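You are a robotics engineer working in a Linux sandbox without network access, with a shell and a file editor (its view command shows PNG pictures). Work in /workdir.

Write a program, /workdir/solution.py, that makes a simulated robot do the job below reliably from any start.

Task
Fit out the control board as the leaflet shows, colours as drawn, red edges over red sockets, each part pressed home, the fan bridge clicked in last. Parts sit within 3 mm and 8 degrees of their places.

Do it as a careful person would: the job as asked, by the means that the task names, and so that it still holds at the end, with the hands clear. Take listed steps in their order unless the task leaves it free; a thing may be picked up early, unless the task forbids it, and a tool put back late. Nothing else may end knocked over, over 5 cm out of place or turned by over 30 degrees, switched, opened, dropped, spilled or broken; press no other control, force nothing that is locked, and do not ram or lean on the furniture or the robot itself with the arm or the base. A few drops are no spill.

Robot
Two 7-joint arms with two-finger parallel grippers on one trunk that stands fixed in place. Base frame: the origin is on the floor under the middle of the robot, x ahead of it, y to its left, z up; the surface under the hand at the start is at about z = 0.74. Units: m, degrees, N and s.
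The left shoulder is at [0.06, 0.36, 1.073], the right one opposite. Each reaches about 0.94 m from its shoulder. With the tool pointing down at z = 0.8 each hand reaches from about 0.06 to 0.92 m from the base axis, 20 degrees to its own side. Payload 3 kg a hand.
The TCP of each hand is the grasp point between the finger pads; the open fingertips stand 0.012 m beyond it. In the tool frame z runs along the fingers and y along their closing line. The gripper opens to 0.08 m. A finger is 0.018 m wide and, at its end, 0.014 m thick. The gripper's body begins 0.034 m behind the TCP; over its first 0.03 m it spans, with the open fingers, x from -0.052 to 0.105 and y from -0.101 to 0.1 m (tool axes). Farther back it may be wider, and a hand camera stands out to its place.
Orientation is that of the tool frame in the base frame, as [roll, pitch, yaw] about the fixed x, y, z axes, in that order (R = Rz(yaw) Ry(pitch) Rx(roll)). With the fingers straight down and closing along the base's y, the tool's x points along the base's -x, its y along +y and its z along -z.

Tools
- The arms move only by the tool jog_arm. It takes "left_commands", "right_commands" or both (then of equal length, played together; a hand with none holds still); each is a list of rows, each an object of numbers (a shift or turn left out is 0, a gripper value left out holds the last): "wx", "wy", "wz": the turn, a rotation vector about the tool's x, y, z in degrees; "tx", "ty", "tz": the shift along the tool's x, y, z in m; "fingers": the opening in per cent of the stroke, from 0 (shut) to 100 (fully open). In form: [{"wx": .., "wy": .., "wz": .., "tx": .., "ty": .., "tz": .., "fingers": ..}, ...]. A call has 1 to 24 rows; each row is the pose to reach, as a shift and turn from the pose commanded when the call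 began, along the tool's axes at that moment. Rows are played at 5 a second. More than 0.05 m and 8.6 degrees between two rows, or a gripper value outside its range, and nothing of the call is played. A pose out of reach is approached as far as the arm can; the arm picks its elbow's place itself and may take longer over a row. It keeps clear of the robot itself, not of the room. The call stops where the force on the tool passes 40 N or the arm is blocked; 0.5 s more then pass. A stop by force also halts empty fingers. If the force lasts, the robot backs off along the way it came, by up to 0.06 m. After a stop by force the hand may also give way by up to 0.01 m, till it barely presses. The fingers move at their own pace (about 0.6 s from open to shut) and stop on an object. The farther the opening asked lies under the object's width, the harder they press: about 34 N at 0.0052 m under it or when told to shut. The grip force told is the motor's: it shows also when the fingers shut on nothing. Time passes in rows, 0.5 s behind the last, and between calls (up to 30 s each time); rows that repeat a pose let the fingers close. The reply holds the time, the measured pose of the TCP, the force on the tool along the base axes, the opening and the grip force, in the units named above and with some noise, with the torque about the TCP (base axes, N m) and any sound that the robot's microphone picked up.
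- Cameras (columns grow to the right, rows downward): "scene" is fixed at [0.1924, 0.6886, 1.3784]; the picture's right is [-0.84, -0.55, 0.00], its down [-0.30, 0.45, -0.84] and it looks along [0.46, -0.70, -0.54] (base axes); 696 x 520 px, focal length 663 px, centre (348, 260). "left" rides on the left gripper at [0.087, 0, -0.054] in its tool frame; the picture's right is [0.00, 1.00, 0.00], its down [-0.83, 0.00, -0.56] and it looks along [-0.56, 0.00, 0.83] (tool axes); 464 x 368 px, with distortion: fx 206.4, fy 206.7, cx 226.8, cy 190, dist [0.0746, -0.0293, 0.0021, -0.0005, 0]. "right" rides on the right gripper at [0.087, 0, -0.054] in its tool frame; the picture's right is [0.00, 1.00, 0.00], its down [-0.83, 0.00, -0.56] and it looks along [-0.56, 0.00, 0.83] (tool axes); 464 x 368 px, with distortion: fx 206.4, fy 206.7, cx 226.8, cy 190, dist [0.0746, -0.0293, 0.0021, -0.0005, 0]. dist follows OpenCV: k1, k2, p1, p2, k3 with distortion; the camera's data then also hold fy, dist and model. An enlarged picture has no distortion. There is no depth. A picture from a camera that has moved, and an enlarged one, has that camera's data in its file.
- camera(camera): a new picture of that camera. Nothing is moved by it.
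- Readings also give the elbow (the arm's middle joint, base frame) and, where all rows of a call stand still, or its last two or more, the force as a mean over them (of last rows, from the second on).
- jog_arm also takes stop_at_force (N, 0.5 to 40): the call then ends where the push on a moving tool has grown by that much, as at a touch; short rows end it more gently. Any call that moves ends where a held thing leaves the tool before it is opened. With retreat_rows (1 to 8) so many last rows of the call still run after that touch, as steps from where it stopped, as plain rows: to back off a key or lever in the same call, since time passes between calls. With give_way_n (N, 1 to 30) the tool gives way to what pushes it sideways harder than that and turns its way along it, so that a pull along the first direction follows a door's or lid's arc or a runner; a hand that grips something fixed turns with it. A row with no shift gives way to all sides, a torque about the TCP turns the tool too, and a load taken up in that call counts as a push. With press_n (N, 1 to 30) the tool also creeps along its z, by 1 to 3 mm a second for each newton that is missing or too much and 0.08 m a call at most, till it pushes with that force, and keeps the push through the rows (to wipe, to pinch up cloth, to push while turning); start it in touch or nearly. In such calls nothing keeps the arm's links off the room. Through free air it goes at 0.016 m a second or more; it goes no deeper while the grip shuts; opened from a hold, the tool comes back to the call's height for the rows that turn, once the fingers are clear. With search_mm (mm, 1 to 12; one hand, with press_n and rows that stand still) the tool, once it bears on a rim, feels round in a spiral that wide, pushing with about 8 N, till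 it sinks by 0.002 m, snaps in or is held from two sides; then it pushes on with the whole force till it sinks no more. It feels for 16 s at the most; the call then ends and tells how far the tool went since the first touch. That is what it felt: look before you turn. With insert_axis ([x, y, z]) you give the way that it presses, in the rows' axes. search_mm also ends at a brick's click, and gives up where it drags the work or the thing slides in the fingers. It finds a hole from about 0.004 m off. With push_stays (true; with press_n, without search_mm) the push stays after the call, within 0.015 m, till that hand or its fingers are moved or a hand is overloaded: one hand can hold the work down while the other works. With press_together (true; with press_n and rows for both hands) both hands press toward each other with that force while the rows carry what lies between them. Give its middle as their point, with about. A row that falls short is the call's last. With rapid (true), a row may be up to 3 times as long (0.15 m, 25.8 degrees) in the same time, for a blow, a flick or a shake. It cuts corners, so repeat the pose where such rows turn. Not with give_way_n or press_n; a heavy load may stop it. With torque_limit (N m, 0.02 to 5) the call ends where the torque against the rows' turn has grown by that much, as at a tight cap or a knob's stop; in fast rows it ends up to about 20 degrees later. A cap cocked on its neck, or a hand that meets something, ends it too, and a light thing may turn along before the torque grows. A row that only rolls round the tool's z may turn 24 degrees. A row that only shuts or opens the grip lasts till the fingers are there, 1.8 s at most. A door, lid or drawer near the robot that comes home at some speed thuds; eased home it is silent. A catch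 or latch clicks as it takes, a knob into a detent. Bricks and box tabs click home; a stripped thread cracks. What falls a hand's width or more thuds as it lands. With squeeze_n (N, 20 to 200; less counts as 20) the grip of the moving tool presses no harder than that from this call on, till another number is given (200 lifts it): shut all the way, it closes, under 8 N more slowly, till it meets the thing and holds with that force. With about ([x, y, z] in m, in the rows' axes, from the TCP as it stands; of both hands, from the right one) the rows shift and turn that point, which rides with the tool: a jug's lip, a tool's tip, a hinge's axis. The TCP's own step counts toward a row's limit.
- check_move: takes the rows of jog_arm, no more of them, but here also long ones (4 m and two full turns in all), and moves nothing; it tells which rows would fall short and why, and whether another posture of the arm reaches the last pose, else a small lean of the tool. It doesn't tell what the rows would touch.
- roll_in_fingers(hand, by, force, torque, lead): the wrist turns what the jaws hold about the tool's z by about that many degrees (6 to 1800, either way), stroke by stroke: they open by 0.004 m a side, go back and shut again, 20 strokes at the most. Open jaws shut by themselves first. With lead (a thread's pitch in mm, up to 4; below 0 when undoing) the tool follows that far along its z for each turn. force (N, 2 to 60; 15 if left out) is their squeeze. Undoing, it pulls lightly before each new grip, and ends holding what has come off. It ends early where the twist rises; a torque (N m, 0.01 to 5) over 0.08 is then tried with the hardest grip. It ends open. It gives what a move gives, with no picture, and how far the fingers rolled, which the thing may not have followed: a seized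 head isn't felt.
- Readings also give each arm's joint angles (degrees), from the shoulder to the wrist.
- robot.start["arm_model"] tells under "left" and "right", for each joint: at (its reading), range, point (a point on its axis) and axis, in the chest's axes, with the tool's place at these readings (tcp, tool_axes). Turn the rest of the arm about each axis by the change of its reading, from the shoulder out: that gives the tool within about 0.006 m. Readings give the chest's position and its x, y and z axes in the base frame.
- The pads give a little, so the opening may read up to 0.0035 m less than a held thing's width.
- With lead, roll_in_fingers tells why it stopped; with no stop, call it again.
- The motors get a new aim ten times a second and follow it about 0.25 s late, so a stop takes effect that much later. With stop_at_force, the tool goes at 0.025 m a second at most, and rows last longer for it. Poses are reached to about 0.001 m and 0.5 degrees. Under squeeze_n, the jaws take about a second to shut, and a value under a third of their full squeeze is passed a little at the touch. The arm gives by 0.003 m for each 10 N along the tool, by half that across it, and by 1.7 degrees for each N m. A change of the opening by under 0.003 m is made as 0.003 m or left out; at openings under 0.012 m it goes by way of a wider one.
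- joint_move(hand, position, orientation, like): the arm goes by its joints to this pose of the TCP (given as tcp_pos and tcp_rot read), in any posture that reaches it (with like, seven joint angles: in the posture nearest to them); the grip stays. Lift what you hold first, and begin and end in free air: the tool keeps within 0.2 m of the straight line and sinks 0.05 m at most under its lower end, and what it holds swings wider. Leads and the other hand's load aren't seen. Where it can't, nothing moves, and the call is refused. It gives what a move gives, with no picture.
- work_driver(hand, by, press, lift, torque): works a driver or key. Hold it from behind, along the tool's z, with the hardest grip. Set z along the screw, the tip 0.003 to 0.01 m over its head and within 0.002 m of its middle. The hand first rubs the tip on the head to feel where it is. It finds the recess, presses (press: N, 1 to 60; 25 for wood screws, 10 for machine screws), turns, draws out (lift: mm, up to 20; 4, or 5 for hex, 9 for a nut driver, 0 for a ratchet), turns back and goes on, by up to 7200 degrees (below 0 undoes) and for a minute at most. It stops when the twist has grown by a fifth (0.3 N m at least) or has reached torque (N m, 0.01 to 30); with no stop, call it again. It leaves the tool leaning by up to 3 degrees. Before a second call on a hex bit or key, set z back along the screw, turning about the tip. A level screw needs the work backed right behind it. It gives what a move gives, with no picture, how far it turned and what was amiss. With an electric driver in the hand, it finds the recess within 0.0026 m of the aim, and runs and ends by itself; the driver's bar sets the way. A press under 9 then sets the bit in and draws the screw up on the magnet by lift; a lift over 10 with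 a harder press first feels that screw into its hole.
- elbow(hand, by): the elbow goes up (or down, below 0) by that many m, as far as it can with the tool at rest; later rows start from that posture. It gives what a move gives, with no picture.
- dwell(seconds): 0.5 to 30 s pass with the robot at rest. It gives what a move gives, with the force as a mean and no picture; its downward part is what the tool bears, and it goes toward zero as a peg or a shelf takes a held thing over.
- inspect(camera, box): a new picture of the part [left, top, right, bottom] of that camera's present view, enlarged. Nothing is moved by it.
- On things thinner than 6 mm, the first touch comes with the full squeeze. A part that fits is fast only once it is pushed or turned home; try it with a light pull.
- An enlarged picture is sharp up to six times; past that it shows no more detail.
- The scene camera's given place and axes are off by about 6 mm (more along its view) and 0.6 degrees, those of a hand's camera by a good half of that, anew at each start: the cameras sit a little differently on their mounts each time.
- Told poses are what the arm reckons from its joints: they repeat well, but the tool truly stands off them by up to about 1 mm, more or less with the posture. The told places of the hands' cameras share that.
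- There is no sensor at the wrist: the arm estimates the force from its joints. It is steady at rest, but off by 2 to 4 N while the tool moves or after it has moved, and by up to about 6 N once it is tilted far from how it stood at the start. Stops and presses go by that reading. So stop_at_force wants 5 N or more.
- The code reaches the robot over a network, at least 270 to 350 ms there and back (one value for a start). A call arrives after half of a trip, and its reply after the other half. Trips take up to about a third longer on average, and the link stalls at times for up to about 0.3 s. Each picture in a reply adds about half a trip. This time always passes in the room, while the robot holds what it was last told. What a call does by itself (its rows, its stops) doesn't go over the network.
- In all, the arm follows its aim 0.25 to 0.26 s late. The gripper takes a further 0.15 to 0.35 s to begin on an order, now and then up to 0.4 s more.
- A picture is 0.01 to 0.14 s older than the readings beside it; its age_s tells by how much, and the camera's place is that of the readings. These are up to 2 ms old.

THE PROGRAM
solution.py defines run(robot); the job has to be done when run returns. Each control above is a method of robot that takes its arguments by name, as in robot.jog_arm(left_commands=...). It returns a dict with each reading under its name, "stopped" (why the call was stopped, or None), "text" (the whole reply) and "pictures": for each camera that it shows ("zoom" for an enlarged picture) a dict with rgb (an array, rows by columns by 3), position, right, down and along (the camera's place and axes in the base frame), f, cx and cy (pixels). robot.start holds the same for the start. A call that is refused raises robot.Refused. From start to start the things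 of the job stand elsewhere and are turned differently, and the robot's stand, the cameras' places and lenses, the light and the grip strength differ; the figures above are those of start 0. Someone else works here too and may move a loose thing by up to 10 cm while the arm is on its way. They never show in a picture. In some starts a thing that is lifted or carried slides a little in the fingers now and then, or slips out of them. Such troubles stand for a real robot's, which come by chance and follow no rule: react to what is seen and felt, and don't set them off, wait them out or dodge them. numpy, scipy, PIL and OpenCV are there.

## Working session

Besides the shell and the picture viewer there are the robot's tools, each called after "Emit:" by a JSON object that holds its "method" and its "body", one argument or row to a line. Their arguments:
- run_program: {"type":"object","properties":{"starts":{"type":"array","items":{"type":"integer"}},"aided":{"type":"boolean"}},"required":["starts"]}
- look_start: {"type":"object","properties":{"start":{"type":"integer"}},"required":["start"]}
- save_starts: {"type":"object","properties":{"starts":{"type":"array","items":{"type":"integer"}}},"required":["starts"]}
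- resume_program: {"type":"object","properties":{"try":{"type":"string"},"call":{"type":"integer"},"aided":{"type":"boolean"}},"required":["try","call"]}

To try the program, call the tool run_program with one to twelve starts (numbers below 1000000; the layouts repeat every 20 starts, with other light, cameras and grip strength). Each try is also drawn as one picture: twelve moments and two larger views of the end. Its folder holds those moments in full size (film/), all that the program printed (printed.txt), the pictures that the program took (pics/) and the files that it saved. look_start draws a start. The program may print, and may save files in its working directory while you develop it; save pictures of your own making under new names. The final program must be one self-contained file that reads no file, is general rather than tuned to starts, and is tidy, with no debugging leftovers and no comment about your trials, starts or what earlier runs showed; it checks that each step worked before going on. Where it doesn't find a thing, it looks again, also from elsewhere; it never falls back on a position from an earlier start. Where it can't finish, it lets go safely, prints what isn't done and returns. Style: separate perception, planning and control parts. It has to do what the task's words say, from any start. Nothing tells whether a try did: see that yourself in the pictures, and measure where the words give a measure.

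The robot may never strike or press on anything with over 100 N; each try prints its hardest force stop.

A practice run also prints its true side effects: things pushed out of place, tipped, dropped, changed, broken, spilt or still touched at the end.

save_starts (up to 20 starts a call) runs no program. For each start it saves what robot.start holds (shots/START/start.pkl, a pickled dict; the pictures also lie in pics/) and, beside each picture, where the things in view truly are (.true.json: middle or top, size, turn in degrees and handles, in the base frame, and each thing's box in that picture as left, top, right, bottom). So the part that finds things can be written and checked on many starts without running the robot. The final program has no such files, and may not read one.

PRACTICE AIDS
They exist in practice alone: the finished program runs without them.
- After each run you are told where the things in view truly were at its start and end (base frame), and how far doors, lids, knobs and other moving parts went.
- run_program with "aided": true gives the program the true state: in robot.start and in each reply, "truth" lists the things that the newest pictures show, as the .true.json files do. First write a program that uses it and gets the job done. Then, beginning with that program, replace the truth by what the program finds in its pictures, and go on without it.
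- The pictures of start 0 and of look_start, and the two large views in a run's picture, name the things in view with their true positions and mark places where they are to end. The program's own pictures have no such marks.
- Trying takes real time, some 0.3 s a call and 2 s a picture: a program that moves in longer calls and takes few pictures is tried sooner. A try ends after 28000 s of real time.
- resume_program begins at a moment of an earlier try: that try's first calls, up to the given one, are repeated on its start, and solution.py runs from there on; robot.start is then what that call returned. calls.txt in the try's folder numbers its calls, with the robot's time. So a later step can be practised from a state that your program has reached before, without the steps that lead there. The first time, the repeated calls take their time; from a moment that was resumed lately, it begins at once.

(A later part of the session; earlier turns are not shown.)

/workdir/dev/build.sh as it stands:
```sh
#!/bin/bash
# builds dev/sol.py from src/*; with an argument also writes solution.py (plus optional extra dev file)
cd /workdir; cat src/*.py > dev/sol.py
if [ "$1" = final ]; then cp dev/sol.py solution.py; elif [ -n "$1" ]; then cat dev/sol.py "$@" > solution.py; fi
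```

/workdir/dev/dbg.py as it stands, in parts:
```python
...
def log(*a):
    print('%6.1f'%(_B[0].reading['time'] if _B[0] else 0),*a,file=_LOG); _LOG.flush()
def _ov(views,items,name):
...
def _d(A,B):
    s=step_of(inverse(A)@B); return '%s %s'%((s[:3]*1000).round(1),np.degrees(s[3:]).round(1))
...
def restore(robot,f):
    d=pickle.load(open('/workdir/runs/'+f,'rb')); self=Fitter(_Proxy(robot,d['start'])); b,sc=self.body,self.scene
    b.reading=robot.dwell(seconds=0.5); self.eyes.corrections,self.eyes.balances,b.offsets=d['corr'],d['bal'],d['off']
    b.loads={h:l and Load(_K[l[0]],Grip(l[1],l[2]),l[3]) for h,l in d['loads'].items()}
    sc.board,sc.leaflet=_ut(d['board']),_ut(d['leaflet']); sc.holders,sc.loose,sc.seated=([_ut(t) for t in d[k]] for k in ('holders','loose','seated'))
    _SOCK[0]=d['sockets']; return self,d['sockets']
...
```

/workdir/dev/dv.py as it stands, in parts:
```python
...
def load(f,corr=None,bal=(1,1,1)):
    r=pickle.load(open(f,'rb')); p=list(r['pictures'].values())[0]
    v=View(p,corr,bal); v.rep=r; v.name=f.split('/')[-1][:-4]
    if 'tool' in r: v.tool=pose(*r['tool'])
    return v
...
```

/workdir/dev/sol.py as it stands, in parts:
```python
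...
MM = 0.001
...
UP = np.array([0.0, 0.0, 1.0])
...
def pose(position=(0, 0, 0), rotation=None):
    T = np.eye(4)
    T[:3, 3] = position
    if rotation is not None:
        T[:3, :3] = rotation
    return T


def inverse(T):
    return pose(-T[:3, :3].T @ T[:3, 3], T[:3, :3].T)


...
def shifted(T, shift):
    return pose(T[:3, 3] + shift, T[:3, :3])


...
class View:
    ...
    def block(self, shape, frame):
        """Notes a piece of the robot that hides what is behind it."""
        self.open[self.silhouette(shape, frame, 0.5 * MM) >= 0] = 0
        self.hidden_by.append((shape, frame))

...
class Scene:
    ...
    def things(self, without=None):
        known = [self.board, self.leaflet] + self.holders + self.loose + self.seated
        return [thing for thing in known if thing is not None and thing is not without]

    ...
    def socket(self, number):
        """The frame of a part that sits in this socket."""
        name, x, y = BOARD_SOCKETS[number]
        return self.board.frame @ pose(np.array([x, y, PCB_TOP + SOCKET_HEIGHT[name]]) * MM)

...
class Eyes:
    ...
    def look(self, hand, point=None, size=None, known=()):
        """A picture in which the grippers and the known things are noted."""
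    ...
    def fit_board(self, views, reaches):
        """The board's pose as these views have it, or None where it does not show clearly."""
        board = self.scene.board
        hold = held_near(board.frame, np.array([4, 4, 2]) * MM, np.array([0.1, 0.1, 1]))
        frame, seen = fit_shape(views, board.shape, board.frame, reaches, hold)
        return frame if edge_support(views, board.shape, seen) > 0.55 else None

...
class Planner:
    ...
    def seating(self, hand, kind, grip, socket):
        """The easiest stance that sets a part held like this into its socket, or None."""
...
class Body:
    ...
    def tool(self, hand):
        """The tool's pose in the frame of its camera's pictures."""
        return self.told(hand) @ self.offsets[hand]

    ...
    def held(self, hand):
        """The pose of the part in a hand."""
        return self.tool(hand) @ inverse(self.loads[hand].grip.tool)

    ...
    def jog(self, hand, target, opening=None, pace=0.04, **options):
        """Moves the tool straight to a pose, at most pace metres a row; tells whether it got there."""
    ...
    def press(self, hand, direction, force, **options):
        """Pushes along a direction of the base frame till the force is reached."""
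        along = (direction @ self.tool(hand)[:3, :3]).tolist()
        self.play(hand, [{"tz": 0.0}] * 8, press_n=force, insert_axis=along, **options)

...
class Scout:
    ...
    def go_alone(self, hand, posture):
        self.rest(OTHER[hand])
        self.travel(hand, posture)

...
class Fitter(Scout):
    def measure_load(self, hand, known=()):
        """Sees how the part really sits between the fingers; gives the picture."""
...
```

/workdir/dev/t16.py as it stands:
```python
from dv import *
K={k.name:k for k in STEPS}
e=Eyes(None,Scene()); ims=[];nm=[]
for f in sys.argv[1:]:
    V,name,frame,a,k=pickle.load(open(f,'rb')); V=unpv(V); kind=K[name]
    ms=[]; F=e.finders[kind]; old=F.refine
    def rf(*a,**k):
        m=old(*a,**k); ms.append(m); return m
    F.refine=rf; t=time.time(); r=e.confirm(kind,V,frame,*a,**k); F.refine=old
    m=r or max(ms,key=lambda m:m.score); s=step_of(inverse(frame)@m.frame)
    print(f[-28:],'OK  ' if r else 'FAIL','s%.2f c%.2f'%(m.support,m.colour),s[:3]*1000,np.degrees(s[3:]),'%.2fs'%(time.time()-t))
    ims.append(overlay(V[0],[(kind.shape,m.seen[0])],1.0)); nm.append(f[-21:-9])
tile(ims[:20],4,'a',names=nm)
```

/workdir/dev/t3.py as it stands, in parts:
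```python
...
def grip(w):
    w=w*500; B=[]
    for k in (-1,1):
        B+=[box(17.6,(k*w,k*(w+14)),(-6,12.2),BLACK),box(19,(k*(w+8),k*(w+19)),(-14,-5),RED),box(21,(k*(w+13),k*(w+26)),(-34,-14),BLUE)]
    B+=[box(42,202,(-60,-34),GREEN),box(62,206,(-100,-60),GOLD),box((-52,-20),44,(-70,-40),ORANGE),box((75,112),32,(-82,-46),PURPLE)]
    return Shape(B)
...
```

Emit:
{"method": "resume_program", "body": {
  "try": "012_start4",
  "call": 119
}}

```text
start 4: the program ran to its end; ended at 298 s after 55 calls; force stops 0; side effects: cb driver0 is still touched; picture: runs/013_start4/film.png
truly, at the start (base frame, m): stepper driver middle [0.369, 0.056, 0.749], turned -60.0 degrees; terminal plug middle [0.373, -0.151, 0.747], turned -54.0 degrees; relay middle [0.29, -0.156, 0.748], turned -21.0 degrees; stepper driver middle [0.317, 0.094, 0.749], turned 5.0 degrees; terminal plug middle [0.465, 0.081, 0.747], turned -140.0 degrees; stepper driver middle [0.344, 0.286, 0.749], turned 100.0 degrees; blade fuse middle [0.333, -0.25, 0.756], turned -80.0 degrees; stepper driver middle [0.274, -0.075, 0.749], turned -155.0 degrees; firmware stick middle [0.35, -0.352, 0.766], turned -80.0 degrees; radio module middle [0.376, -0.067, 0.75], turned 114.0 degrees; blade fuse middle [0.397, -0.291, 0.756], turned -80.0 degrees; fan bridge middle [0.496, -0.304, 0.763], turned -94.0 degrees; parts holder middle [0.465, 0.185, 0.746], turned -90.0 degrees; parts holder middle [0.369, -0.296, 0.748], turned -80.0 degrees; leaflet middle [0.714, -0.104, 0.873], turned -90.0 degrees
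truly, at the end (base frame, m): stepper driver middle [0.369, 0.056, 0.749], turned -60.0 degrees; terminal plug middle [0.373, -0.151, 0.747], turned -54.0 degrees; relay middle [0.29, -0.156, 0.748], turned -21.0 degrees; stepper driver middle [0.524, -0.001, 0.786], turned -90.0 degrees; terminal plug middle [0.465, 0.081, 0.747], turned -140.0 degrees; stepper driver middle [0.344, 0.286, 0.749], turned 100.0 degrees; blade fuse middle [0.333, -0.25, 0.756], turned -80.0 degrees; stepper driver middle [0.274, -0.075, 0.749], turned -155.0 degrees; firmware stick middle [0.35, -0.352, 0.766], turned -80.0 degrees; radio module middle [0.376, -0.067, 0.75], turned 114.0 degrees; blade fuse middle [0.397, -0.291, 0.756], turned -80.0 degrees; fan bridge middle [0.496, -0.304, 0.763], turned -94.0 degrees; parts holder middle [0.465, 0.185, 0.746], turned -90.0 degrees; leaflet middle [0.714, -0.104, 0.873], turned -90.0 degrees; parts holder middle [0.369, -0.296, 0.748], turned -80.0 degrees
```

```bash
cd /workdir && cut -c1-190 runs/013_start4/log.txt
```

```text
 227.7 time: 227.7
left_tcp_pos: [0.5234, -0.0024, 0.8077]
left_tcp_rot: [-179.6, -0.2, -0.3]
left_contact_force: [0.2, -1.1, -0.9]
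left_ft_torque: [0.14, 0.06, -0.15]
left_width: 0.0112
left_grip_force: 28.5
left_joint angles: [25.2, 31.6, 12.5, 118.0, -13.4, 31.8, -133.1]
left_elbow: [0.264, 0.2439, 1.3]
right_tcp_pos: [0.3601, -0.4005, 1.0307]
right_tcp_rot: [-179.9, 0.1, 180.0]
right_contact_force: [-2.0, 1.4, 0.2]
right_ft_torque: [-0.16, -0.4, -0.08]
right_width: 0.0304
right_grip_force: 0.1
right_joint angles: [-5.5, -43.8, -2.2, 163.8, -1.9, 59.9, -6.1]
right_elbow: [-0.099, -0.3479, 1.3581]
left joints allow a turn about the tool's z of: [100.0, -300.0]
chest position: [-0.0002, -0.0002, 1.0728]
chest axes: [[1.0, 0.0, 0.0001], [0.0, 1.0, 0.0], [-0.0001, 0.0, 1.0]]
 228.7 zero         [-0.1 -0.2  0.1] [ 0.1 -0.  -0. ] [0.4, -1.0, -1.1] [0.13, 0.08, -0.14] [  25.2   31.6   12.5  118.   -13.3   31.8 -133.1]
 229.8 zero         [-0.1 -0.2  0.1] [ 0.1 -0.  -0. ] [0.4, -1.2, -1.1] [0.14, 0.08, -0.14] [  25.2   31.6   12.5  118.   -13.3   31.8 -133.1]
 230.8 zero         [-0.1 -0.2  0.1] [ 0.1 -0.  -0. ] [0.3, -1.2, -1.1] [0.15, 0.07, -0.14] [  25.2   31.6   12.5  118.   -13.3   31.8 -133.1]
 233.6 dwell        [-0.1 -0.2  0.1] [ 0.1 -0.  -0. ] [0.4, -1.1, -1.1] [0.13, 0.09, -0.14] [  25.2   31.6   12.5  118.   -13.3   31.8 -133.1]
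 236.5 dwell        [-0.1 -0.2  0.1] [ 0.1 -0.  -0. ] [0.4, -1.2, -1.1] [0.14, 0.08, -0.14] [  25.2   31.6   12.5  118.   -13.3   31.8 -133.1]
 237.5 y+.3         [-0.1 -0.2  0.1] [ 0.1 -0.  -0. ] [0.4, -1.1, -1.1] [0.15, 0.09, -0.15] [  25.2   31.6   12.5  118.   -13.3   31.8 -133.1]
 238.5 y+.3         [-0.1 -0.2  0.1] [ 0.1 -0.  -0. ] [0.4, -1.2, -1.1] [0.15, 0.08, -0.14] [  25.2   31.6   12.5  118.   -13.3   31.8 -133.1]
 239.6 y+.3         [-0.1 -0.2  0.1] [ 0.1 -0.  -0. ] [0.4, -1.1, -1.2] [0.15, 0.08, -0.15] [  25.2   31.6   12.5  118.   -13.3   31.8 -133.1]
 240.6 y+.3         [ 0.4  0.8 -0. ] [ 0.1 -0.  -0. ] [-0.6, -1.1, -1.6] [0.1, -0.01, -0.13] [  25.3   31.7   12.5  117.8  -13.4   31.9 -133. ]
 241.6 y+.3         [ 0.4  0.7 -0. ] [ 0.1 -0.  -0. ] [-0.6, -1.0, -1.5] [0.09, 0.0, -0.14] [  25.2   31.7   12.5  117.8  -13.4   31.9 -133. ]
 242.7 y+.3         [ 0.4  0.7 -0. ] [ 0.1 -0.  -0. ] [-0.6, -1.1, -1.6] [0.1, -0.01, -0.14] [  25.2   31.7   12.5  117.8  -13.4   31.9 -133. ]
 243.7 y-.3         [ 0.4  0.7 -0. ] [ 0.1 -0.  -0. ] [-0.6, -1.1, -1.5] [0.1, -0.02, -0.12] [  25.2   31.7   12.5  117.8  -13.4   31.9 -133. ]
 244.7 y-.3         [ 0.4  0.7 -0. ] [ 0.1 -0.  -0. ] [-0.7, -1.0, -1.5] [0.1, -0.01, -0.13] [  25.2   31.7   12.5  117.8  -13.4   31.9 -133. ]
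 245.8 y-.3         [ 0.4  0.7 -0. ] [ 0.1 -0.  -0. ] [-0.6, -1.1, -1.5] [0.09, 0.0, -0.13] [  25.2   31.7   12.5  117.8  -13.4   31.9 -133. ]
 246.8 y-.3         [-0.  -0.4  0. ] [ 0.1 -0.  -0. ] [-0.2, -1.2, -0.6] [0.09, -0.06, -0.1] [  25.2   31.6   12.5  118.   -13.4   31.8 -133.1]
 247.9 y-.3         [-0.  -0.3 -0.1] [ 0.1 -0.  -0. ] [-0.2, -1.1, -0.6] [0.08, -0.04, -0.1] [  25.2   31.6   12.5  118.   -13.4   31.8 -133.1]
 248.9 y-.3         [-0.  -0.3 -0.1] [ 0.1 -0.  -0. ] [-0.1, -1.2, -0.6] [0.09, -0.03, -0.11] [  25.2   31.6   12.5  118.   -13.4   31.8 -133.1]
 250.0 x+.3         [-0.  -0.3 -0.1] [ 0.1 -0.  -0. ] [-0.2, -1.1, -0.6] [0.07, -0.04, -0.1] [  25.2   31.6   12.5  118.   -13.4   31.8 -133.1]
 251.0 x+.3         [ 1.2 -0.5  0.1] [ 0.1 -0.  -0. ] [0.2, -1.1, -0.9] [0.09, -0.06, -0.14] [  25.1   31.7   12.5  117.9  -13.4   31.8 -133.2]
 252.0 x+.3         [ 1.1 -0.5  0.1] [ 0.1 -0.  -0. ] [0.3, -1.1, -0.9] [0.1, -0.07, -0.16] [  25.1   31.7   12.5  117.9  -13.4   31.8 -133.1]
 253.1 x+.3         [ 1.1 -0.5  0.1] [ 0.1 -0.  -0. ] [0.2, -1.1, -1.0] [0.1, -0.06, -0.15] [  25.1   31.7   12.5  117.9  -13.4   31.8 -133.1]
 254.1 x+.3         [ 1.9 -0.8 -0.1] [0. 0. 0.] [0.6, -1.3, -0.8] [0.12, -0.01, -0.1] [  25.    31.8   12.5  117.8  -13.3   31.9 -133.2]
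 255.1 x+.3         [ 1.7 -0.8 -0.1] [ 0.1 -0.  -0. ] [0.7, -1.2, -0.8] [0.11, 0.0, -0.1] [  25.    31.7   12.5  117.8  -13.4   31.9 -133.2]
 256.1 x-.3         [ 1.7 -0.8 -0.1] [ 0.1 -0.  -0. ] [0.5, -1.2, -0.8] [0.1, -0.03, -0.11] [  25.    31.7   12.5  117.8  -13.4   31.9 -133.2]
 257.1 x-.3         [ 1.7 -0.8 -0.1] [ 0.1 -0.  -0. ] [0.6, -1.3, -0.8] [0.09, -0.01, -0.09] [  25.    31.7   12.5  117.8  -13.4   31.9 -133.2]
 258.1 x-.3         [ 1.  -0.5  0.1] [ 0.1 -0.  -0. ] [0.7, -1.4, -0.6] [0.12, 0.09, -0.1] [  25.1   31.7   12.5  117.9  -13.4   31.8 -133.1]
 259.2 x-.3         [ 1.  -0.5  0.1] [ 0.1 -0.  -0. ] [0.8, -1.3, -0.7] [0.11, 0.09, -0.11] [  25.1   31.7   12.5  117.9  -13.4   31.8 -133.1]
 260.2 x-.3         [ 1.  -0.5  0.1] [ 0.1 -0.  -0. ] [0.7, -1.3, -0.6] [0.11, 0.07, -0.1] [  25.1   31.7   12.5  117.9  -13.4   31.8 -133.1]
 261.3 x-.3         [-0.1  0.1 -0. ] [ 0.1 -0.  -0. ] [0.6, -0.8, -1.0] [0.06, 0.02, -0.03] [  25.2   31.6   12.5  118.   -13.4   31.8 -133. ]
 262.7 down5        [-0.1 -0.2  5.4] [ 0.1 -0.  -0. ] [0.9, -0.7, 1.2] [-0.05, 0.24, 0.03] [  25.3   32.3   12.3  117.9  -13.7   31.3 -132.8]
 264.1 up5          [-0.2 -0.1  0.3] [ 0.1 -0.  -0. ] [1.3, -1.1, -0.4] [0.07, 0.2, -0.1] [  25.1   31.7   12.6  118.   -13.5   31.8 -133. ]
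 265.6 down5        [-0.2 -0.2  5.1] [ 0.1 -0.  -0. ] [1.6, -2.5, -0.6] [0.24, 0.17, 0.02] [  25.2   32.3   12.4  117.9  -13.7   31.3 -132.8]
 267.0 up5          [-0.2 -0.2  0.4] [ 0.1 -0.  -0. ] [1.8, -1.5, -0.6] [0.07, 0.23, -0.08] [  25.    31.7   12.6  118.   -13.6   31.7 -132.9]
 268.4 down5        [ 0.7 -0.4  4.9] [ 0.1 -0.  -0. ] [2.4, -1.8, -0.4] [0.22, 0.22, 0.03] [  25.1   32.3   12.5  117.7  -13.8   31.4 -132.9]
 269.8 up5          [0.5 0.1 0.4] [ 0.1 -0.  -0. ] [2.8, -0.9, 0.0] [0.11, 0.26, -0.21] [  24.9   31.7   12.7  117.9  -13.6   31.8 -132.9]
 271.2 down5        [ 0.2 -0.3  4.8] [ 0.1 -0.  -0. ] [2.6, -0.8, -0.8] [0.04, 0.31, 0.02] [  25.    32.3   12.5  117.8  -13.9   31.4 -132.7]
 272.7 up5          [ 0.4 -0.   0.2] [ 0.1 -0.  -0. ] [1.3, -0.9, -0.1] [0.05, 0.15, -0.09] [  24.8   31.7   12.8  118.   -13.7   31.8 -132.9]
 275.5 down5 slow   [-0.  -0.4  5.1] [ 0.1 -0.  -0. ] [2.3, -0.5, 0.8] [-0.04, 0.21, -0.05] [  25.    32.3   12.6  117.8  -13.9   31.4 -132.7]
 278.4 dwell        [-0.  -0.4  5. ] [ 0.1 -0.  -0. ] [2.4, -0.6, 0.8] [-0.02, 0.23, -0.04] [  25.    32.3   12.6  117.8  -13.9   31.4 -132.7]
 281.2 up5          [ 0.3 -0.3  0.4] [ 0.1 -0.  -0. ] [1.1, 0.6, 0.8] [-0.04, 0.17, 0.0] [  24.8   31.7   12.8  118.   -13.8   31.8 -132.8]
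 284.0 down5 slow   [ 0.1 -0.4  5. ] [ 0.1 -0.  -0. ] [1.2, 0.4, 0.0] [-0.05, 0.17, -0.06] [  24.9   32.3   12.7  117.9  -14.    31.3 -132.7]
 286.8 dwell        [ 0.1 -0.4  4.9] [ 0.1 -0.  -0. ] [1.2, 0.4, 0.1] [-0.04, 0.16, -0.06] [  24.9   32.3   12.7  117.9  -14.    31.3 -132.7]
 289.6 up5          [ 0.4 -0.5  0.5] [ 0.1 -0.  -0. ] [0.8, 0.0, 0.0] [-0.1, 0.08, -0.1] [  24.7   31.7   12.9  118.   -13.8   31.8 -132.8]
 290.7 z+1          [ 0.4 -0.5  0.6] [ 0.1 -0.  -0. ] [0.8, 0.1, -0.1] [-0.11, 0.07, -0.09] [  24.7   31.8   12.9  118.   -13.8   31.8 -132.8]
 291.7 z+1          [ 0.3 -0.3  2.2] [ 0.1 -0.  -0. ] [0.1, 0.2, 0.0] [-0.16, 0.0, -0.03] [  24.7   31.9   12.8  117.9  -13.9   31.7 -132.7]
 292.7 z+1          [ 0.3 -0.5  3.1] [ 0.1 -0.  -0. ] [1.6, 0.3, 0.1] [-0.07, 0.17, -0.03] [  24.8   32.1   12.8  117.9  -14.    31.5 -132.7]
 294.0 z+1          [ 0.2 -0.5  4.1] [ 0.1 -0.  -0. ] [1.4, 0.1, -0.1] [-0.04, 0.1, 0.04] [  24.8   32.2   12.8  117.8  -14.    31.5 -132.7]
 295.0 z+1          [ 0.5 -0.5  5.2] [ 0.1 -0.  -0. ] [1.5, 0.4, -0.5] [0.07, 0.06, 0.04] [  24.8   32.3   12.7  117.8  -14.1   31.4 -132.6]
 296.0 z+1          [ 0.3 -0.5  6.2] [ 0.1 -0.  -0. ] [1.1, 0.4, -0.7] [0.02, 0.11, 0.04] [  24.8   32.5   12.7  117.8  -14.1   31.2 -132.6]
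 297.0 z+1          [ 0.1 -0.6  7.2] [ 0.1 -0.  -0. ] [1.3, -0.1, -0.5] [0.04, 0.12, 0.05] [  24.9   32.6   12.7  117.8  -14.2   31.1 -132.5]
 298.0 z+1          [ 0.3 -0.5  8.3] [ 0.1 -0.  -0. ] [0.9, -0.5, -1.0] [0.02, 0.12, 0.0] [  24.9   32.7   12.6  117.7  -14.2   31.  -132.5]
 298.0 END real 98
```

```bash
cd /workdir && cat > dev/x3.py <<'E'
def _run(robot):
    self,sockets=restore(robot,'012_start4/st_0218.5.pkl')
    body=self.body; hand='left'; load=body.loads[hand]; kind=load.kind; socket=0; depth=-kind.shape.low[2]
    stance=self.planner.seating(hand,kind,load.grip,socket)
    self.go_alone(hand, stance.hover)
    body.jog(hand, shifted(stance.tool, 0.02 * UP), pace=0.02)
    self.measure_load(hand, self.scene.things())
    for size in (None,0.16,0.1):
        view = self.eyes.look(hand, None if size is None else self.scene.socket(socket)[:3,3], size, self.scene.seated)
        view.block(kind.shape, body.held(hand))
        board = self.eyes.fit_board([view], (16,10,8, 5, 4, 3, 2, 2))
    seat = board @ inverse(self.scene.board.frame) @ self.scene.socket(socket)
    def st(w): log(w,_d(seat,body.held(hand)),body.reading[hand+'_contact_force'],body.reading[hand+'_ft_torque'])
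    def go(x,y,z,**k): body.jog(hand,seat@pose(np.array([x,y,z])*MM)@load.grip.tool,**k)
    def pic():
        v=self.eyes.look(hand,seat[:3,3],0.035); _ov([v],[(kind.shape,body.held(hand),(255,0,255)),(self.scene.board.shape,board,(255,255,0))],'probe')
    for dx,dy in [(x,0) for x in (-3,-2.2,-1.4,-0.7,0,0.7,1.4,2.2)]+[(0,y) for y in (-4,-3,-2,-1,1,2,3,4)]:
        go(dx,dy,12); st('   al')
        body.jog(hand,shifted(body.tool(hand),-8*MM*UP),pace=0.002); st('probe %.1f %.1f'%(dx,dy))
        if (dx,dy) in ((-2.2,0),(0,0),(1.4,0),(0,3),(0,-3)): pic()
        body.jog(hand,shifted(body.tool(hand),8*MM*UP),pace=0.005)
    for dx,dy in ((0,0),(1.2,0),(-1.2,0),(0,1.5),(0,-1.5),(1,1.5)):
        go(0,0,16); self.measure_load(hand, self.scene.things())
        go(dx,dy,10); st('start')
        body.press(hand,-UP,25,search_mm=3); st('search %.1f %.1f'%(dx,dy)); log(body.reading['text'].split('\n')[0][:50],[l for l in body.reading['text'].split('\n') if not l.startswith(('left','right','chest','time'))])
        for i in range(5):
            body.jog(hand,shifted(body.tool(hand),3*MM*UP),pace=0.002); st('   pull')
            if body.held(hand)[2,3]-seat[2,3]>9*MM: break
E
dev/build.sh dev/dbg.py dev/x3.py
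```

```text
(no output)
```

Emit:
{"method": "resume_program", "body": {
  "try": "012_start4",
  "call": 119
}}

```text
start 4: the program ran to its end; ended at 401 s after 108 calls; force stops 0; side effects: cb driver0 is still touched; picture: runs/014_start4/film.png
truly, at the start (base frame, m): stepper driver middle [0.369, 0.056, 0.749], turned -60.0 degrees; terminal plug middle [0.373, -0.151, 0.747], turned -54.0 degrees; relay middle [0.29, -0.156, 0.748], turned -21.0 degrees; stepper driver middle [0.317, 0.094, 0.749], turned 5.0 degrees; terminal plug middle [0.465, 0.081, 0.747], turned -140.0 degrees; stepper driver middle [0.344, 0.286, 0.749], turned 100.0 degrees; blade fuse middle [0.333, -0.25, 0.756], turned -80.0 degrees; stepper driver middle [0.274, -0.075, 0.749], turned -155.0 degrees; firmware stick middle [0.35, -0.352, 0.766], turned -80.0 degrees; radio module middle [0.376, -0.067, 0.75], turned 114.0 degrees; blade fuse middle [0.397, -0.291, 0.756], turned -80.0 degrees; fan bridge middle [0.496, -0.304, 0.763], turned -94.0 degrees; parts holder middle [0.465, 0.185, 0.746], turned -90.0 degrees; parts holder middle [0.369, -0.296, 0.748], turned -80.0 degrees; leaflet middle [0.714, -0.104, 0.873], turned -90.0 degrees
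truly, at the end (base frame, m): stepper driver middle [0.369, 0.056, 0.749], turned -60.0 degrees; terminal plug middle [0.373, -0.151, 0.747], turned -54.0 degrees; relay middle [0.29, -0.156, 0.748], turned -21.0 degrees; stepper driver middle [0.525, -0.002, 0.783], turned -90.0 degrees; terminal plug middle [0.465, 0.081, 0.747], turned -140.0 degrees; stepper driver middle [0.344, 0.286, 0.749], turned 100.0 degrees; blade fuse middle [0.333, -0.25, 0.756], turned -80.0 degrees; stepper driver middle [0.274, -0.075, 0.749], turned -155.0 degrees; firmware stick middle [0.35, -0.352, 0.766], turned -80.0 degrees; radio module middle [0.376, -0.067, 0.75], turned 114.0 degrees; blade fuse middle [0.397, -0.291, 0.756], turned -80.0 degrees; fan bridge middle [0.496, -0.304, 0.763], turned -94.0 degrees; parts holder middle [0.465, 0.185, 0.746], turned -90.0 degrees; leaflet middle [0.714, -0.104, 0.873], turned -90.0 degrees; parts holder middle [0.369, -0.296, 0.748], turned -80.0 degrees
```

```bash
cd /workdir && cut -c1-330 runs/014_start4/log.txt | grep -v "  al "
```

```text
 227.9   confirm blue stepper driver OK o001_conf s0.76 c0.84 [0.  0.6 0.4] [ 0.5  0.  -0.1]
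 227.9   board o002_board [1.9 0.7 0.2] [0.1 0.  0.1] s0.71
 227.9   board o003_board [1.7 0.8 0.6] [ 0.1 -0.   0.2] s0.74
 227.9   board o004_board [1.6 0.9 0.5] [ 0.  -0.1  0.2] s0.69
 233.0 probe -3.0 0.0 [-2.2  0.5  6.2] [ 0.2  0.  -0. ] [-0.8, 0.9, 4.7] [-0.05, 0.18, 0.06]
 236.9 probe -2.2 0.0 [-0.6  0.4  5.5] [-0.2 -0.4  0. ] [-1.8, -2.5, 2.6] [-0.04, 0.01, 0.06]
 241.3 probe -1.4 0.0 [-0.3  0.4  5.7] [ 0.2 -0.2 -0. ] [1.7, -2.0, 2.2] [0.02, 0.24, 0.03]
 245.2 probe -0.7 0.0 [-0.1  0.3  5.6] [ 0.2 -0.1 -0. ] [0.3, -0.3, 1.6] [0.14, 0.15, -0.04]
 249.1 probe 0.0 0.0 [-0.2 -0.2  5.5] [ 0.3 -0.1 -0. ] [-0.7, 2.1, 2.6] [-0.15, 0.08, 0.09]
 253.5 probe 0.7 0.0 [0.5 0.3 5.6] [ 0.2  0.1 -0. ] [1.4, 3.1, 1.7] [0.05, 0.25, 0.05]
 257.4 probe 1.4 0.0 [0.4 0.4 5.4] [-0.4  0.5  0.1] [1.5, 3.7, 4.0] [0.19, 0.2, 0.0]
 261.8 probe 2.2 0.0 [ 1.6 -0.5  5.9] [ 0.2 -0.1 -0.1] [-0.8, 1.5, 2.2] [-0.06, 0.15, 0.02]
 265.7 probe 0.0 -4.0 [ 0.7 -3.6  5.6] [ 0.2 -0.2  0.2] [0.1, -3.5, 2.5] [0.15, 0.12, -0.01]
 269.6 probe 0.0 -3.0 [-0.5 -2.3  5.5] [-0.3 -0.3 -0.1] [0.6, 0.1, 2.3] [0.08, 0.19, -0.14]
 274.1 probe 0.0 -2.0 [ 0.1 -1.8  4.8] [ 0.1  0.3 -0. ] [3.6, 0.0, 2.9] [0.08, 0.01, -0.1]
 277.9 probe 0.0 -1.0 [-0.  -0.9  5.7] [ 0.2 -0.1 -0. ] [1.5, 0.1, 1.7] [-0.01, 0.17, -0.08]
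 281.8 probe 0.0 1.0 [0.  0.9 5.5] [-0.3 -0.3 -0. ] [1.2, -1.6, 1.8] [0.23, 0.17, 0.0]
 285.7 probe 0.0 2.0 [0.1 2.5 5.9] [ 0.   0.1 -0. ] [-0.1, -0.1, 2.3] [0.09, 0.16, -0.04]
 289.6 probe 0.0 3.0 [-0.2  2.9  5.9] [ 0.  0. -0.] [-1.4, -0.1, 3.9] [-0.01, -0.03, -0.09]
 294.0 probe 0.0 4.0 [0.4 4.7 5.9] [ 0.2 -0.3  0.1] [-1.5, 1.0, 4.6] [0.03, 0.09, -0.07]
 296.2   confirm blue stepper driver OK o010_conf s0.68 c0.84 [ 0.1 -0.1  0.1] [-0.1 -0.3  0.6]
 298.1 start [-0.   0.3 10. ] [0.3 0.1 0.2] [0.8, 0.1, 0.4] [-0.04, 0.05, 0.0]
 308.3    play left {'press_n': 25, 'insert_axis': [0.0002392055710867619, 0.012707016419840785, 0.9999192339929955], 'search_mm': 3} |  | ['heard: snap']
 308.3 search 0.0 0.0 [ 0.3  0.3 -0.3] [ 1.5 -0.2  1. ] [0.4, 0.1, 0.4] [-0.03, 0.04, -0.21]
 308.3 time: 308.3 ['the left tool went since the first touch: [-0.0007, 0.0001, -0.0051]', 'heard: snap', 'stopped in row 8 (left hand): it sank and bears again, or is held from two sides; the commanded pose is now the measured one']
 309.5    pull [ 0.2  0.3 -0.3] [ 1.5 -0.2  1. ] [2.6, -1.5, -7.9] [-0.11, 0.0, -0.19]
 310.8    pull [0.1 0.2 1.7] [ 1.5 -0.2  1. ] [0.8, -0.2, -10.3] [-0.17, 0.09, -0.23]
 312.0    play left {} |  | ['heard: pop']
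 312.0    pull [0.5 0.7 8.4] [ 1.5 -0.1  1. ] [0.1, -0.1, -1.1] [0.04, -0.01, -0.15]
 313.2    pull [ 0.7  0.2 11.5] [ 1.5 -0.1  1. ] [0.1, -0.5, -1.1] [0.15, 0.04, -0.21]
 314.2   confirm blue stepper driver OK o011_conf s0.71 c0.85 [-0.1 -0.2  0.1] [-0.5  0.3 -0.4]
 316.1 start [ 1.6  0.1 10.5] [ 0.5 -0.2 -0.4] [1.0, -0.8, 0.1] [0.05, 0.12, 0.03]
 328.2    play left {'press_n': 25, 'insert_axis': [-0.009892481335291853, 0.003043139289333528, 0.9999464376210715], 'search_mm': 3} |  | ['heard: snap']
 328.2 search 1.2 0.0 [ 0.1  0.5 -0.7] [ 0.4 -1.2  0.5] [1.6, -1.2, 0.3] [0.06, 0.13, -0.1]
 328.2 time: 328.2 ['the left tool went since the first touch: [-0.0001, 0.0006, -0.0053]', 'heard: snap', 'stopped in row 8 (left hand): it sank and bears again, or is held from two sides; the commanded pose is now the measured one']
 329.4    pull [ 0.1  0.5 -0.7] [ 0.4 -1.2  0.5] [2.3, -1.8, -5.2] [0.01, 0.13, -0.12]
 330.6    pull [0.1 0.2 1.5] [ 0.3 -1.2  0.5] [1.1, -1.2, -8.6] [-0.09, 0.15, -0.16]
 331.8    play left {} |  | ['heard: pop']
 331.8    pull [0.3 0.9 7.9] [ 0.4 -1.2  0.5] [1.4, 0.7, 0.3] [-0.16, 0.21, -0.09]
 333.1    pull [ 0.4  0.8 11. ] [ 0.3 -1.2  0.5] [2.1, 0.0, -0.4] [-0.01, 0.26, 0.01]
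 334.1   confirm blue stepper driver OK o012_conf s0.71 c0.82 [-0.1  0.1  0.3] [0.2 0.3 0.2]
 335.9 start [-1.3 -0.1 11. ] [0.1 0.  0.2] [1.4, 0.8, -0.3] [-0.08, 0.23, -0.07]
 345.5    play left {'press_n': 25, 'insert_axis': [-0.0005679339910036141, 0.0011005037461713468, 0.9999992331683198], 'search_mm': 3} |  | ['heard: snap']
 345.5 search -1.2 0.0 [-0.4  0.  -0.1] [0.9 1.3 0.5] [1.9, -0.8, -0.9] [-0.1, 0.24, 0.03]
 345.5 time: 345.5 ['the left tool went since the first touch: [-0.0004, -0.0004, -0.0053]', 'heard: snap', 'stopped in row 8 (left hand): it sank and bears again, or is held from two sides; the commanded pose is now the measured one']
 346.7    pull [-0.4  0.  -0.1] [0.9 1.3 0.5] [2.1, -0.5, -5.6] [-0.09, 0.2, 0.03]
 347.9    pull [-0.4 -0.3  1.9] [0.9 1.3 0.5] [0.6, -0.5, -7.2] [0.01, 0.21, 0.04]
 349.1    play left {} |  | ['heard: pop']
 349.1    pull [-0.1  0.3  8.6] [0.9 1.4 0.5] [0.8, 0.6, -0.1] [0.05, 0.24, -0.19]
 350.3    pull [-0.6  0.3 10.7] [0.9 1.4 0.5] [1.1, 0.8, 0.6] [-0.08, 0.15, -0.07]
 351.3   confirm blue stepper driver OK o013_conf s0.65 c0.80 [0.1 0.2 0.4] [ 0.3 -0.3 -0.6]
 353.2 start [ 0.   1.5 10. ] [ 0.1 -0.2  0. ] [0.9, 0.3, 0.7] [0.03, 0.04, 0.0]
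 366.8    play left {'press_n': 25, 'insert_axis': [0.005807215242472498, 0.0033564315192259847, 0.9999775050536396], 'search_mm': 3} |  | ['heard: snap']
 366.8 search 0.0 1.5 [-0.1  0.1 -0. ] [ 1.4  1.4 -0.6] [0.1, 1.4, -0.4] [-0.33, 0.07, 0.03]
 366.8 time: 366.8 ['the left tool went since the first touch: [-0.0019, -0.0005, -0.0055]', 'heard: snap', 'stopped in row 8 (left hand): it sank and bears again, or is held from two sides; the commanded pose is now the measured one']
 368.0    pull [-0.1  0.1 -0. ] [ 1.4  1.4 -0.6] [1.2, 0.1, -5.9] [-0.32, 0.04, 0.01]
 369.2    pull [0.  0.1 2. ] [ 1.4  1.4 -0.6] [-0.1, -0.4, -10.1] [-0.18, 0.02, -0.03]
 370.5    play left {} |  | ['heard: pop']
 370.5    pull [0.2 1.3 9.1] [ 1.5  1.5 -0.6] [-2.2, 1.0, -1.1] [-0.13, -0.15, -0.16]
 371.5   confirm blue stepper driver OK o014_conf s0.71 c0.83 [ 0.1 -0.4  0.1] [-0.7 -0.6  0.5]
 373.4 start [-0.1 -1.7  9.3] [-0.1 -0.1  0.3] [0.7, -0.2, -0.2] [-0.05, 0.21, -0.03]
 382.1    play left {'press_n': 25, 'insert_axis': [-0.00404320005070808, 0.015638627779552793, 0.9998695344140034], 'search_mm': 3} |  | ['heard: snap']
 382.1 search 0.0 -1.5 [-0.2  0.4 -0.1] [-0.1  0.5  0.6] [0.5, -1.8, 0.0] [0.04, 0.06, -0.07]
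 382.1 time: 382.1 ['the left tool went since the first touch: [0.0014, -0.0002, -0.0047]', 'heard: snap', 'stopped in row 8 (left hand): it sank and bears again, or is held from two sides; the commanded pose is now the measured one']
 383.3    pull [-0.3  0.4  0. ] [-0.1  0.5  0.6] [2.3, -2.9, -7.1] [0.08, 0.06, -0.08]
 384.6    play left {} |  | ['heard: pop']
 384.6    pull [-0.1  1.3  6.5] [0.  0.6 0.6] [0.2, -0.1, 0.9] [0.23, 0.1, -0.2]
 385.8    pull [-0.2  0.8  7.9] [-0.1  0.6  0.6] [0.6, -1.3, 0.3] [0.2, 0.23, -0.17]
 387.1    pull [-0.1  0.9 11.9] [-0.1  0.6  0.6] [0.1, -1.0, 1.0] [0.18, 0.27, -0.21]
 388.1   confirm blue stepper driver OK o015_conf s0.76 c0.84 [-0.1  0.1  0.2] [ 0.3  0.5 -0.5]
 389.7 start [0.4 1.  9.6] [0.1 0.  0.1] [0.2, 0.1, -0.1] [0.02, 0.09, -0.03]
 396.1    play left {'press_n': 25, 'insert_axis': [-0.0023556824484153396, 0.009142335737833655, 0.999955433233005], 'search_mm': 3} |  | ['heard: snap']
 396.1 search 1.0 1.5 [ 0.1  0.5 -0.2] [ 0.6 -0.2 -0.1] [1.8, 0.5, -0.1] [-0.06, 0.17, -0.12]
 396.1 time: 396.1 ['the left tool went since the first touch: [-0.0015, 0.0001, -0.0053]', 'heard: snap', 'stopped in row 8 (left hand): it sank and bears again, or is held from two sides; the commanded pose is now the measured one']
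 397.4    pull [ 0.1  0.5 -0.2] [ 0.6 -0.2 -0.1] [2.5, -0.2, -5.2] [-0.1, 0.16, -0.09]
 398.7    play left {} |  | ['heard: pop']
 398.7    pull [0.3 1.6 7.1] [ 0.7 -0.2 -0. ] [3.2, 2.2, 0.9] [-0.07, 0.34, -0.15]
 399.9    pull [-0.   0.8  8.4] [ 0.5 -0.2 -0. ] [3.0, 0.9, -0.5] [-0.11, 0.32, -0.15]
 401.2    pull [-0.   0.9 11.4] [ 0.5 -0.2 -0. ] [2.2, -1.3, 0.3] [0.14, 0.31, -0.13]
 401.2 END real 92
```

```bash
cd /workdir && cut -c1-140 runs/012_start0/log.txt | sed -n 6,18p; cd dev; python t16.py ../runs/012_start4/o0{28,33,38}*conf.pkl ../runs/012_start0/o017_conf.pkl; cd ../runs/012_start0; ls pics | tail -60 | grep png | tr '\n' ' '; grep -n " 2[123][0-9]\.[0-9] s" calls.txt | tr '\n' ';'
```

```text
  90.2   identify o002_id fan bridge [ 808. -376.  763.] tilt 0
  97.7   identify o003_id None None None
 104.6   identify o004_id firmware stick [ 578. -320.  766.] tilt 0
 111.8   identify o005_id red fuse [ 630. -265.  756.] tilt 1
 119.2   identify o006_id yellow fuse [ 570. -217.  756.] tilt 1
 126.9   identify o007_id None None None
 134.8   identify o008_id radio module [ 673. -394.  750.] tilt 0
 146.9   identify o009_id relay [710. 124. 763.] tilt 0
 154.1   identify o010_id terminal plug [538. -43. 747.] tilt 90
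 162.1   identify o011_id terminal plug [711. 243. 752.] tilt 90
 168.7   identify o012_id blue stepper driver [588.  24. 749.] tilt 106
 176.7   identify o013_id blue stepper driver [507. 159. 754.] tilt 18
 185.1   identify o014_id gold stepper driver [811. 307. 749.] tilt 106
uns/012_start4/o028_conf.pkl FAIL s0.49 c0.86 [-0.9   0.23 -0.92] [ 0.03 -3.27 -0.13] 0.08s
uns/012_start4/o033_conf.pkl FAIL s0.49 c0.86 [-1.34  0.4  -1.98] [ 0.17 -2.81 -0.33] 0.07s
uns/012_start4/o038_conf.pkl FAIL s0.48 c0.84 [-0.64  0.22 -0.92] [-0.28 -3.54 -0.05] 0.08s
uns/012_start0/o017_conf.pkl FAIL s0.33 c0.70 [ 1.3  -0.62  0.21] [-4.08 -0.99 -0.63] 0.08s
109_zoom.png 112_zoom.png 114_zoom.png 116_zoom.png 119_zoom.png 121_zoom.png 125_zoom.png 131_zoom.png 138_zoom.png 148_zoom.png 150_left.png 153_left.png 157_right.png 159_right.png 161_right.png 164_right.png 166_zoom.png 168_zoom.png 170_zoom.png 173_zoom.png 176_zoom.png 178_zoom.png 180_zoom.png 183_zoom.png 186_zoom.png 190_zoom.png 196_zoom.png 202_zoom.png 212_zoom.png 221_zoom.png 108:108 213.6 s jog_arm;109:109 215.0 s jog_arm;110:110 216.4 s jog_arm;111:111 216.8 s inspect;112:112 219.0 s joint_move;113:113 220.5 s jog_arm;114:114 222.7 s jog_arm;115:115 224.3 s jog_arm;116:116 226.1 s jog_arm;117:117 229.6 s joint_move;118:118 232.5 s joint_move;119:119 234.5 s jog_arm;120:120 234.9 s inspect;121:121 237.7 s joint_move;122:122 238.0 s camera;
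```

```bash
cd /workdir/runs/012_start0; python - <<'E'
import cv2,numpy as np
a=cv2.imread('o013_id.jpg'); b=cv2.imread('o003_id.jpg')
ims=[cv2.resize(cv2.imread('pics/'+f)[::-1,::-1],(464,368)) for f in ('148_zoom.png','157_right.png','202_zoom.png')]
W=np.vstack([a,b,np.hstack(ims)]); cv2.imwrite('/workdir/v/a.png',W)
E
```

```text
(no output)
```

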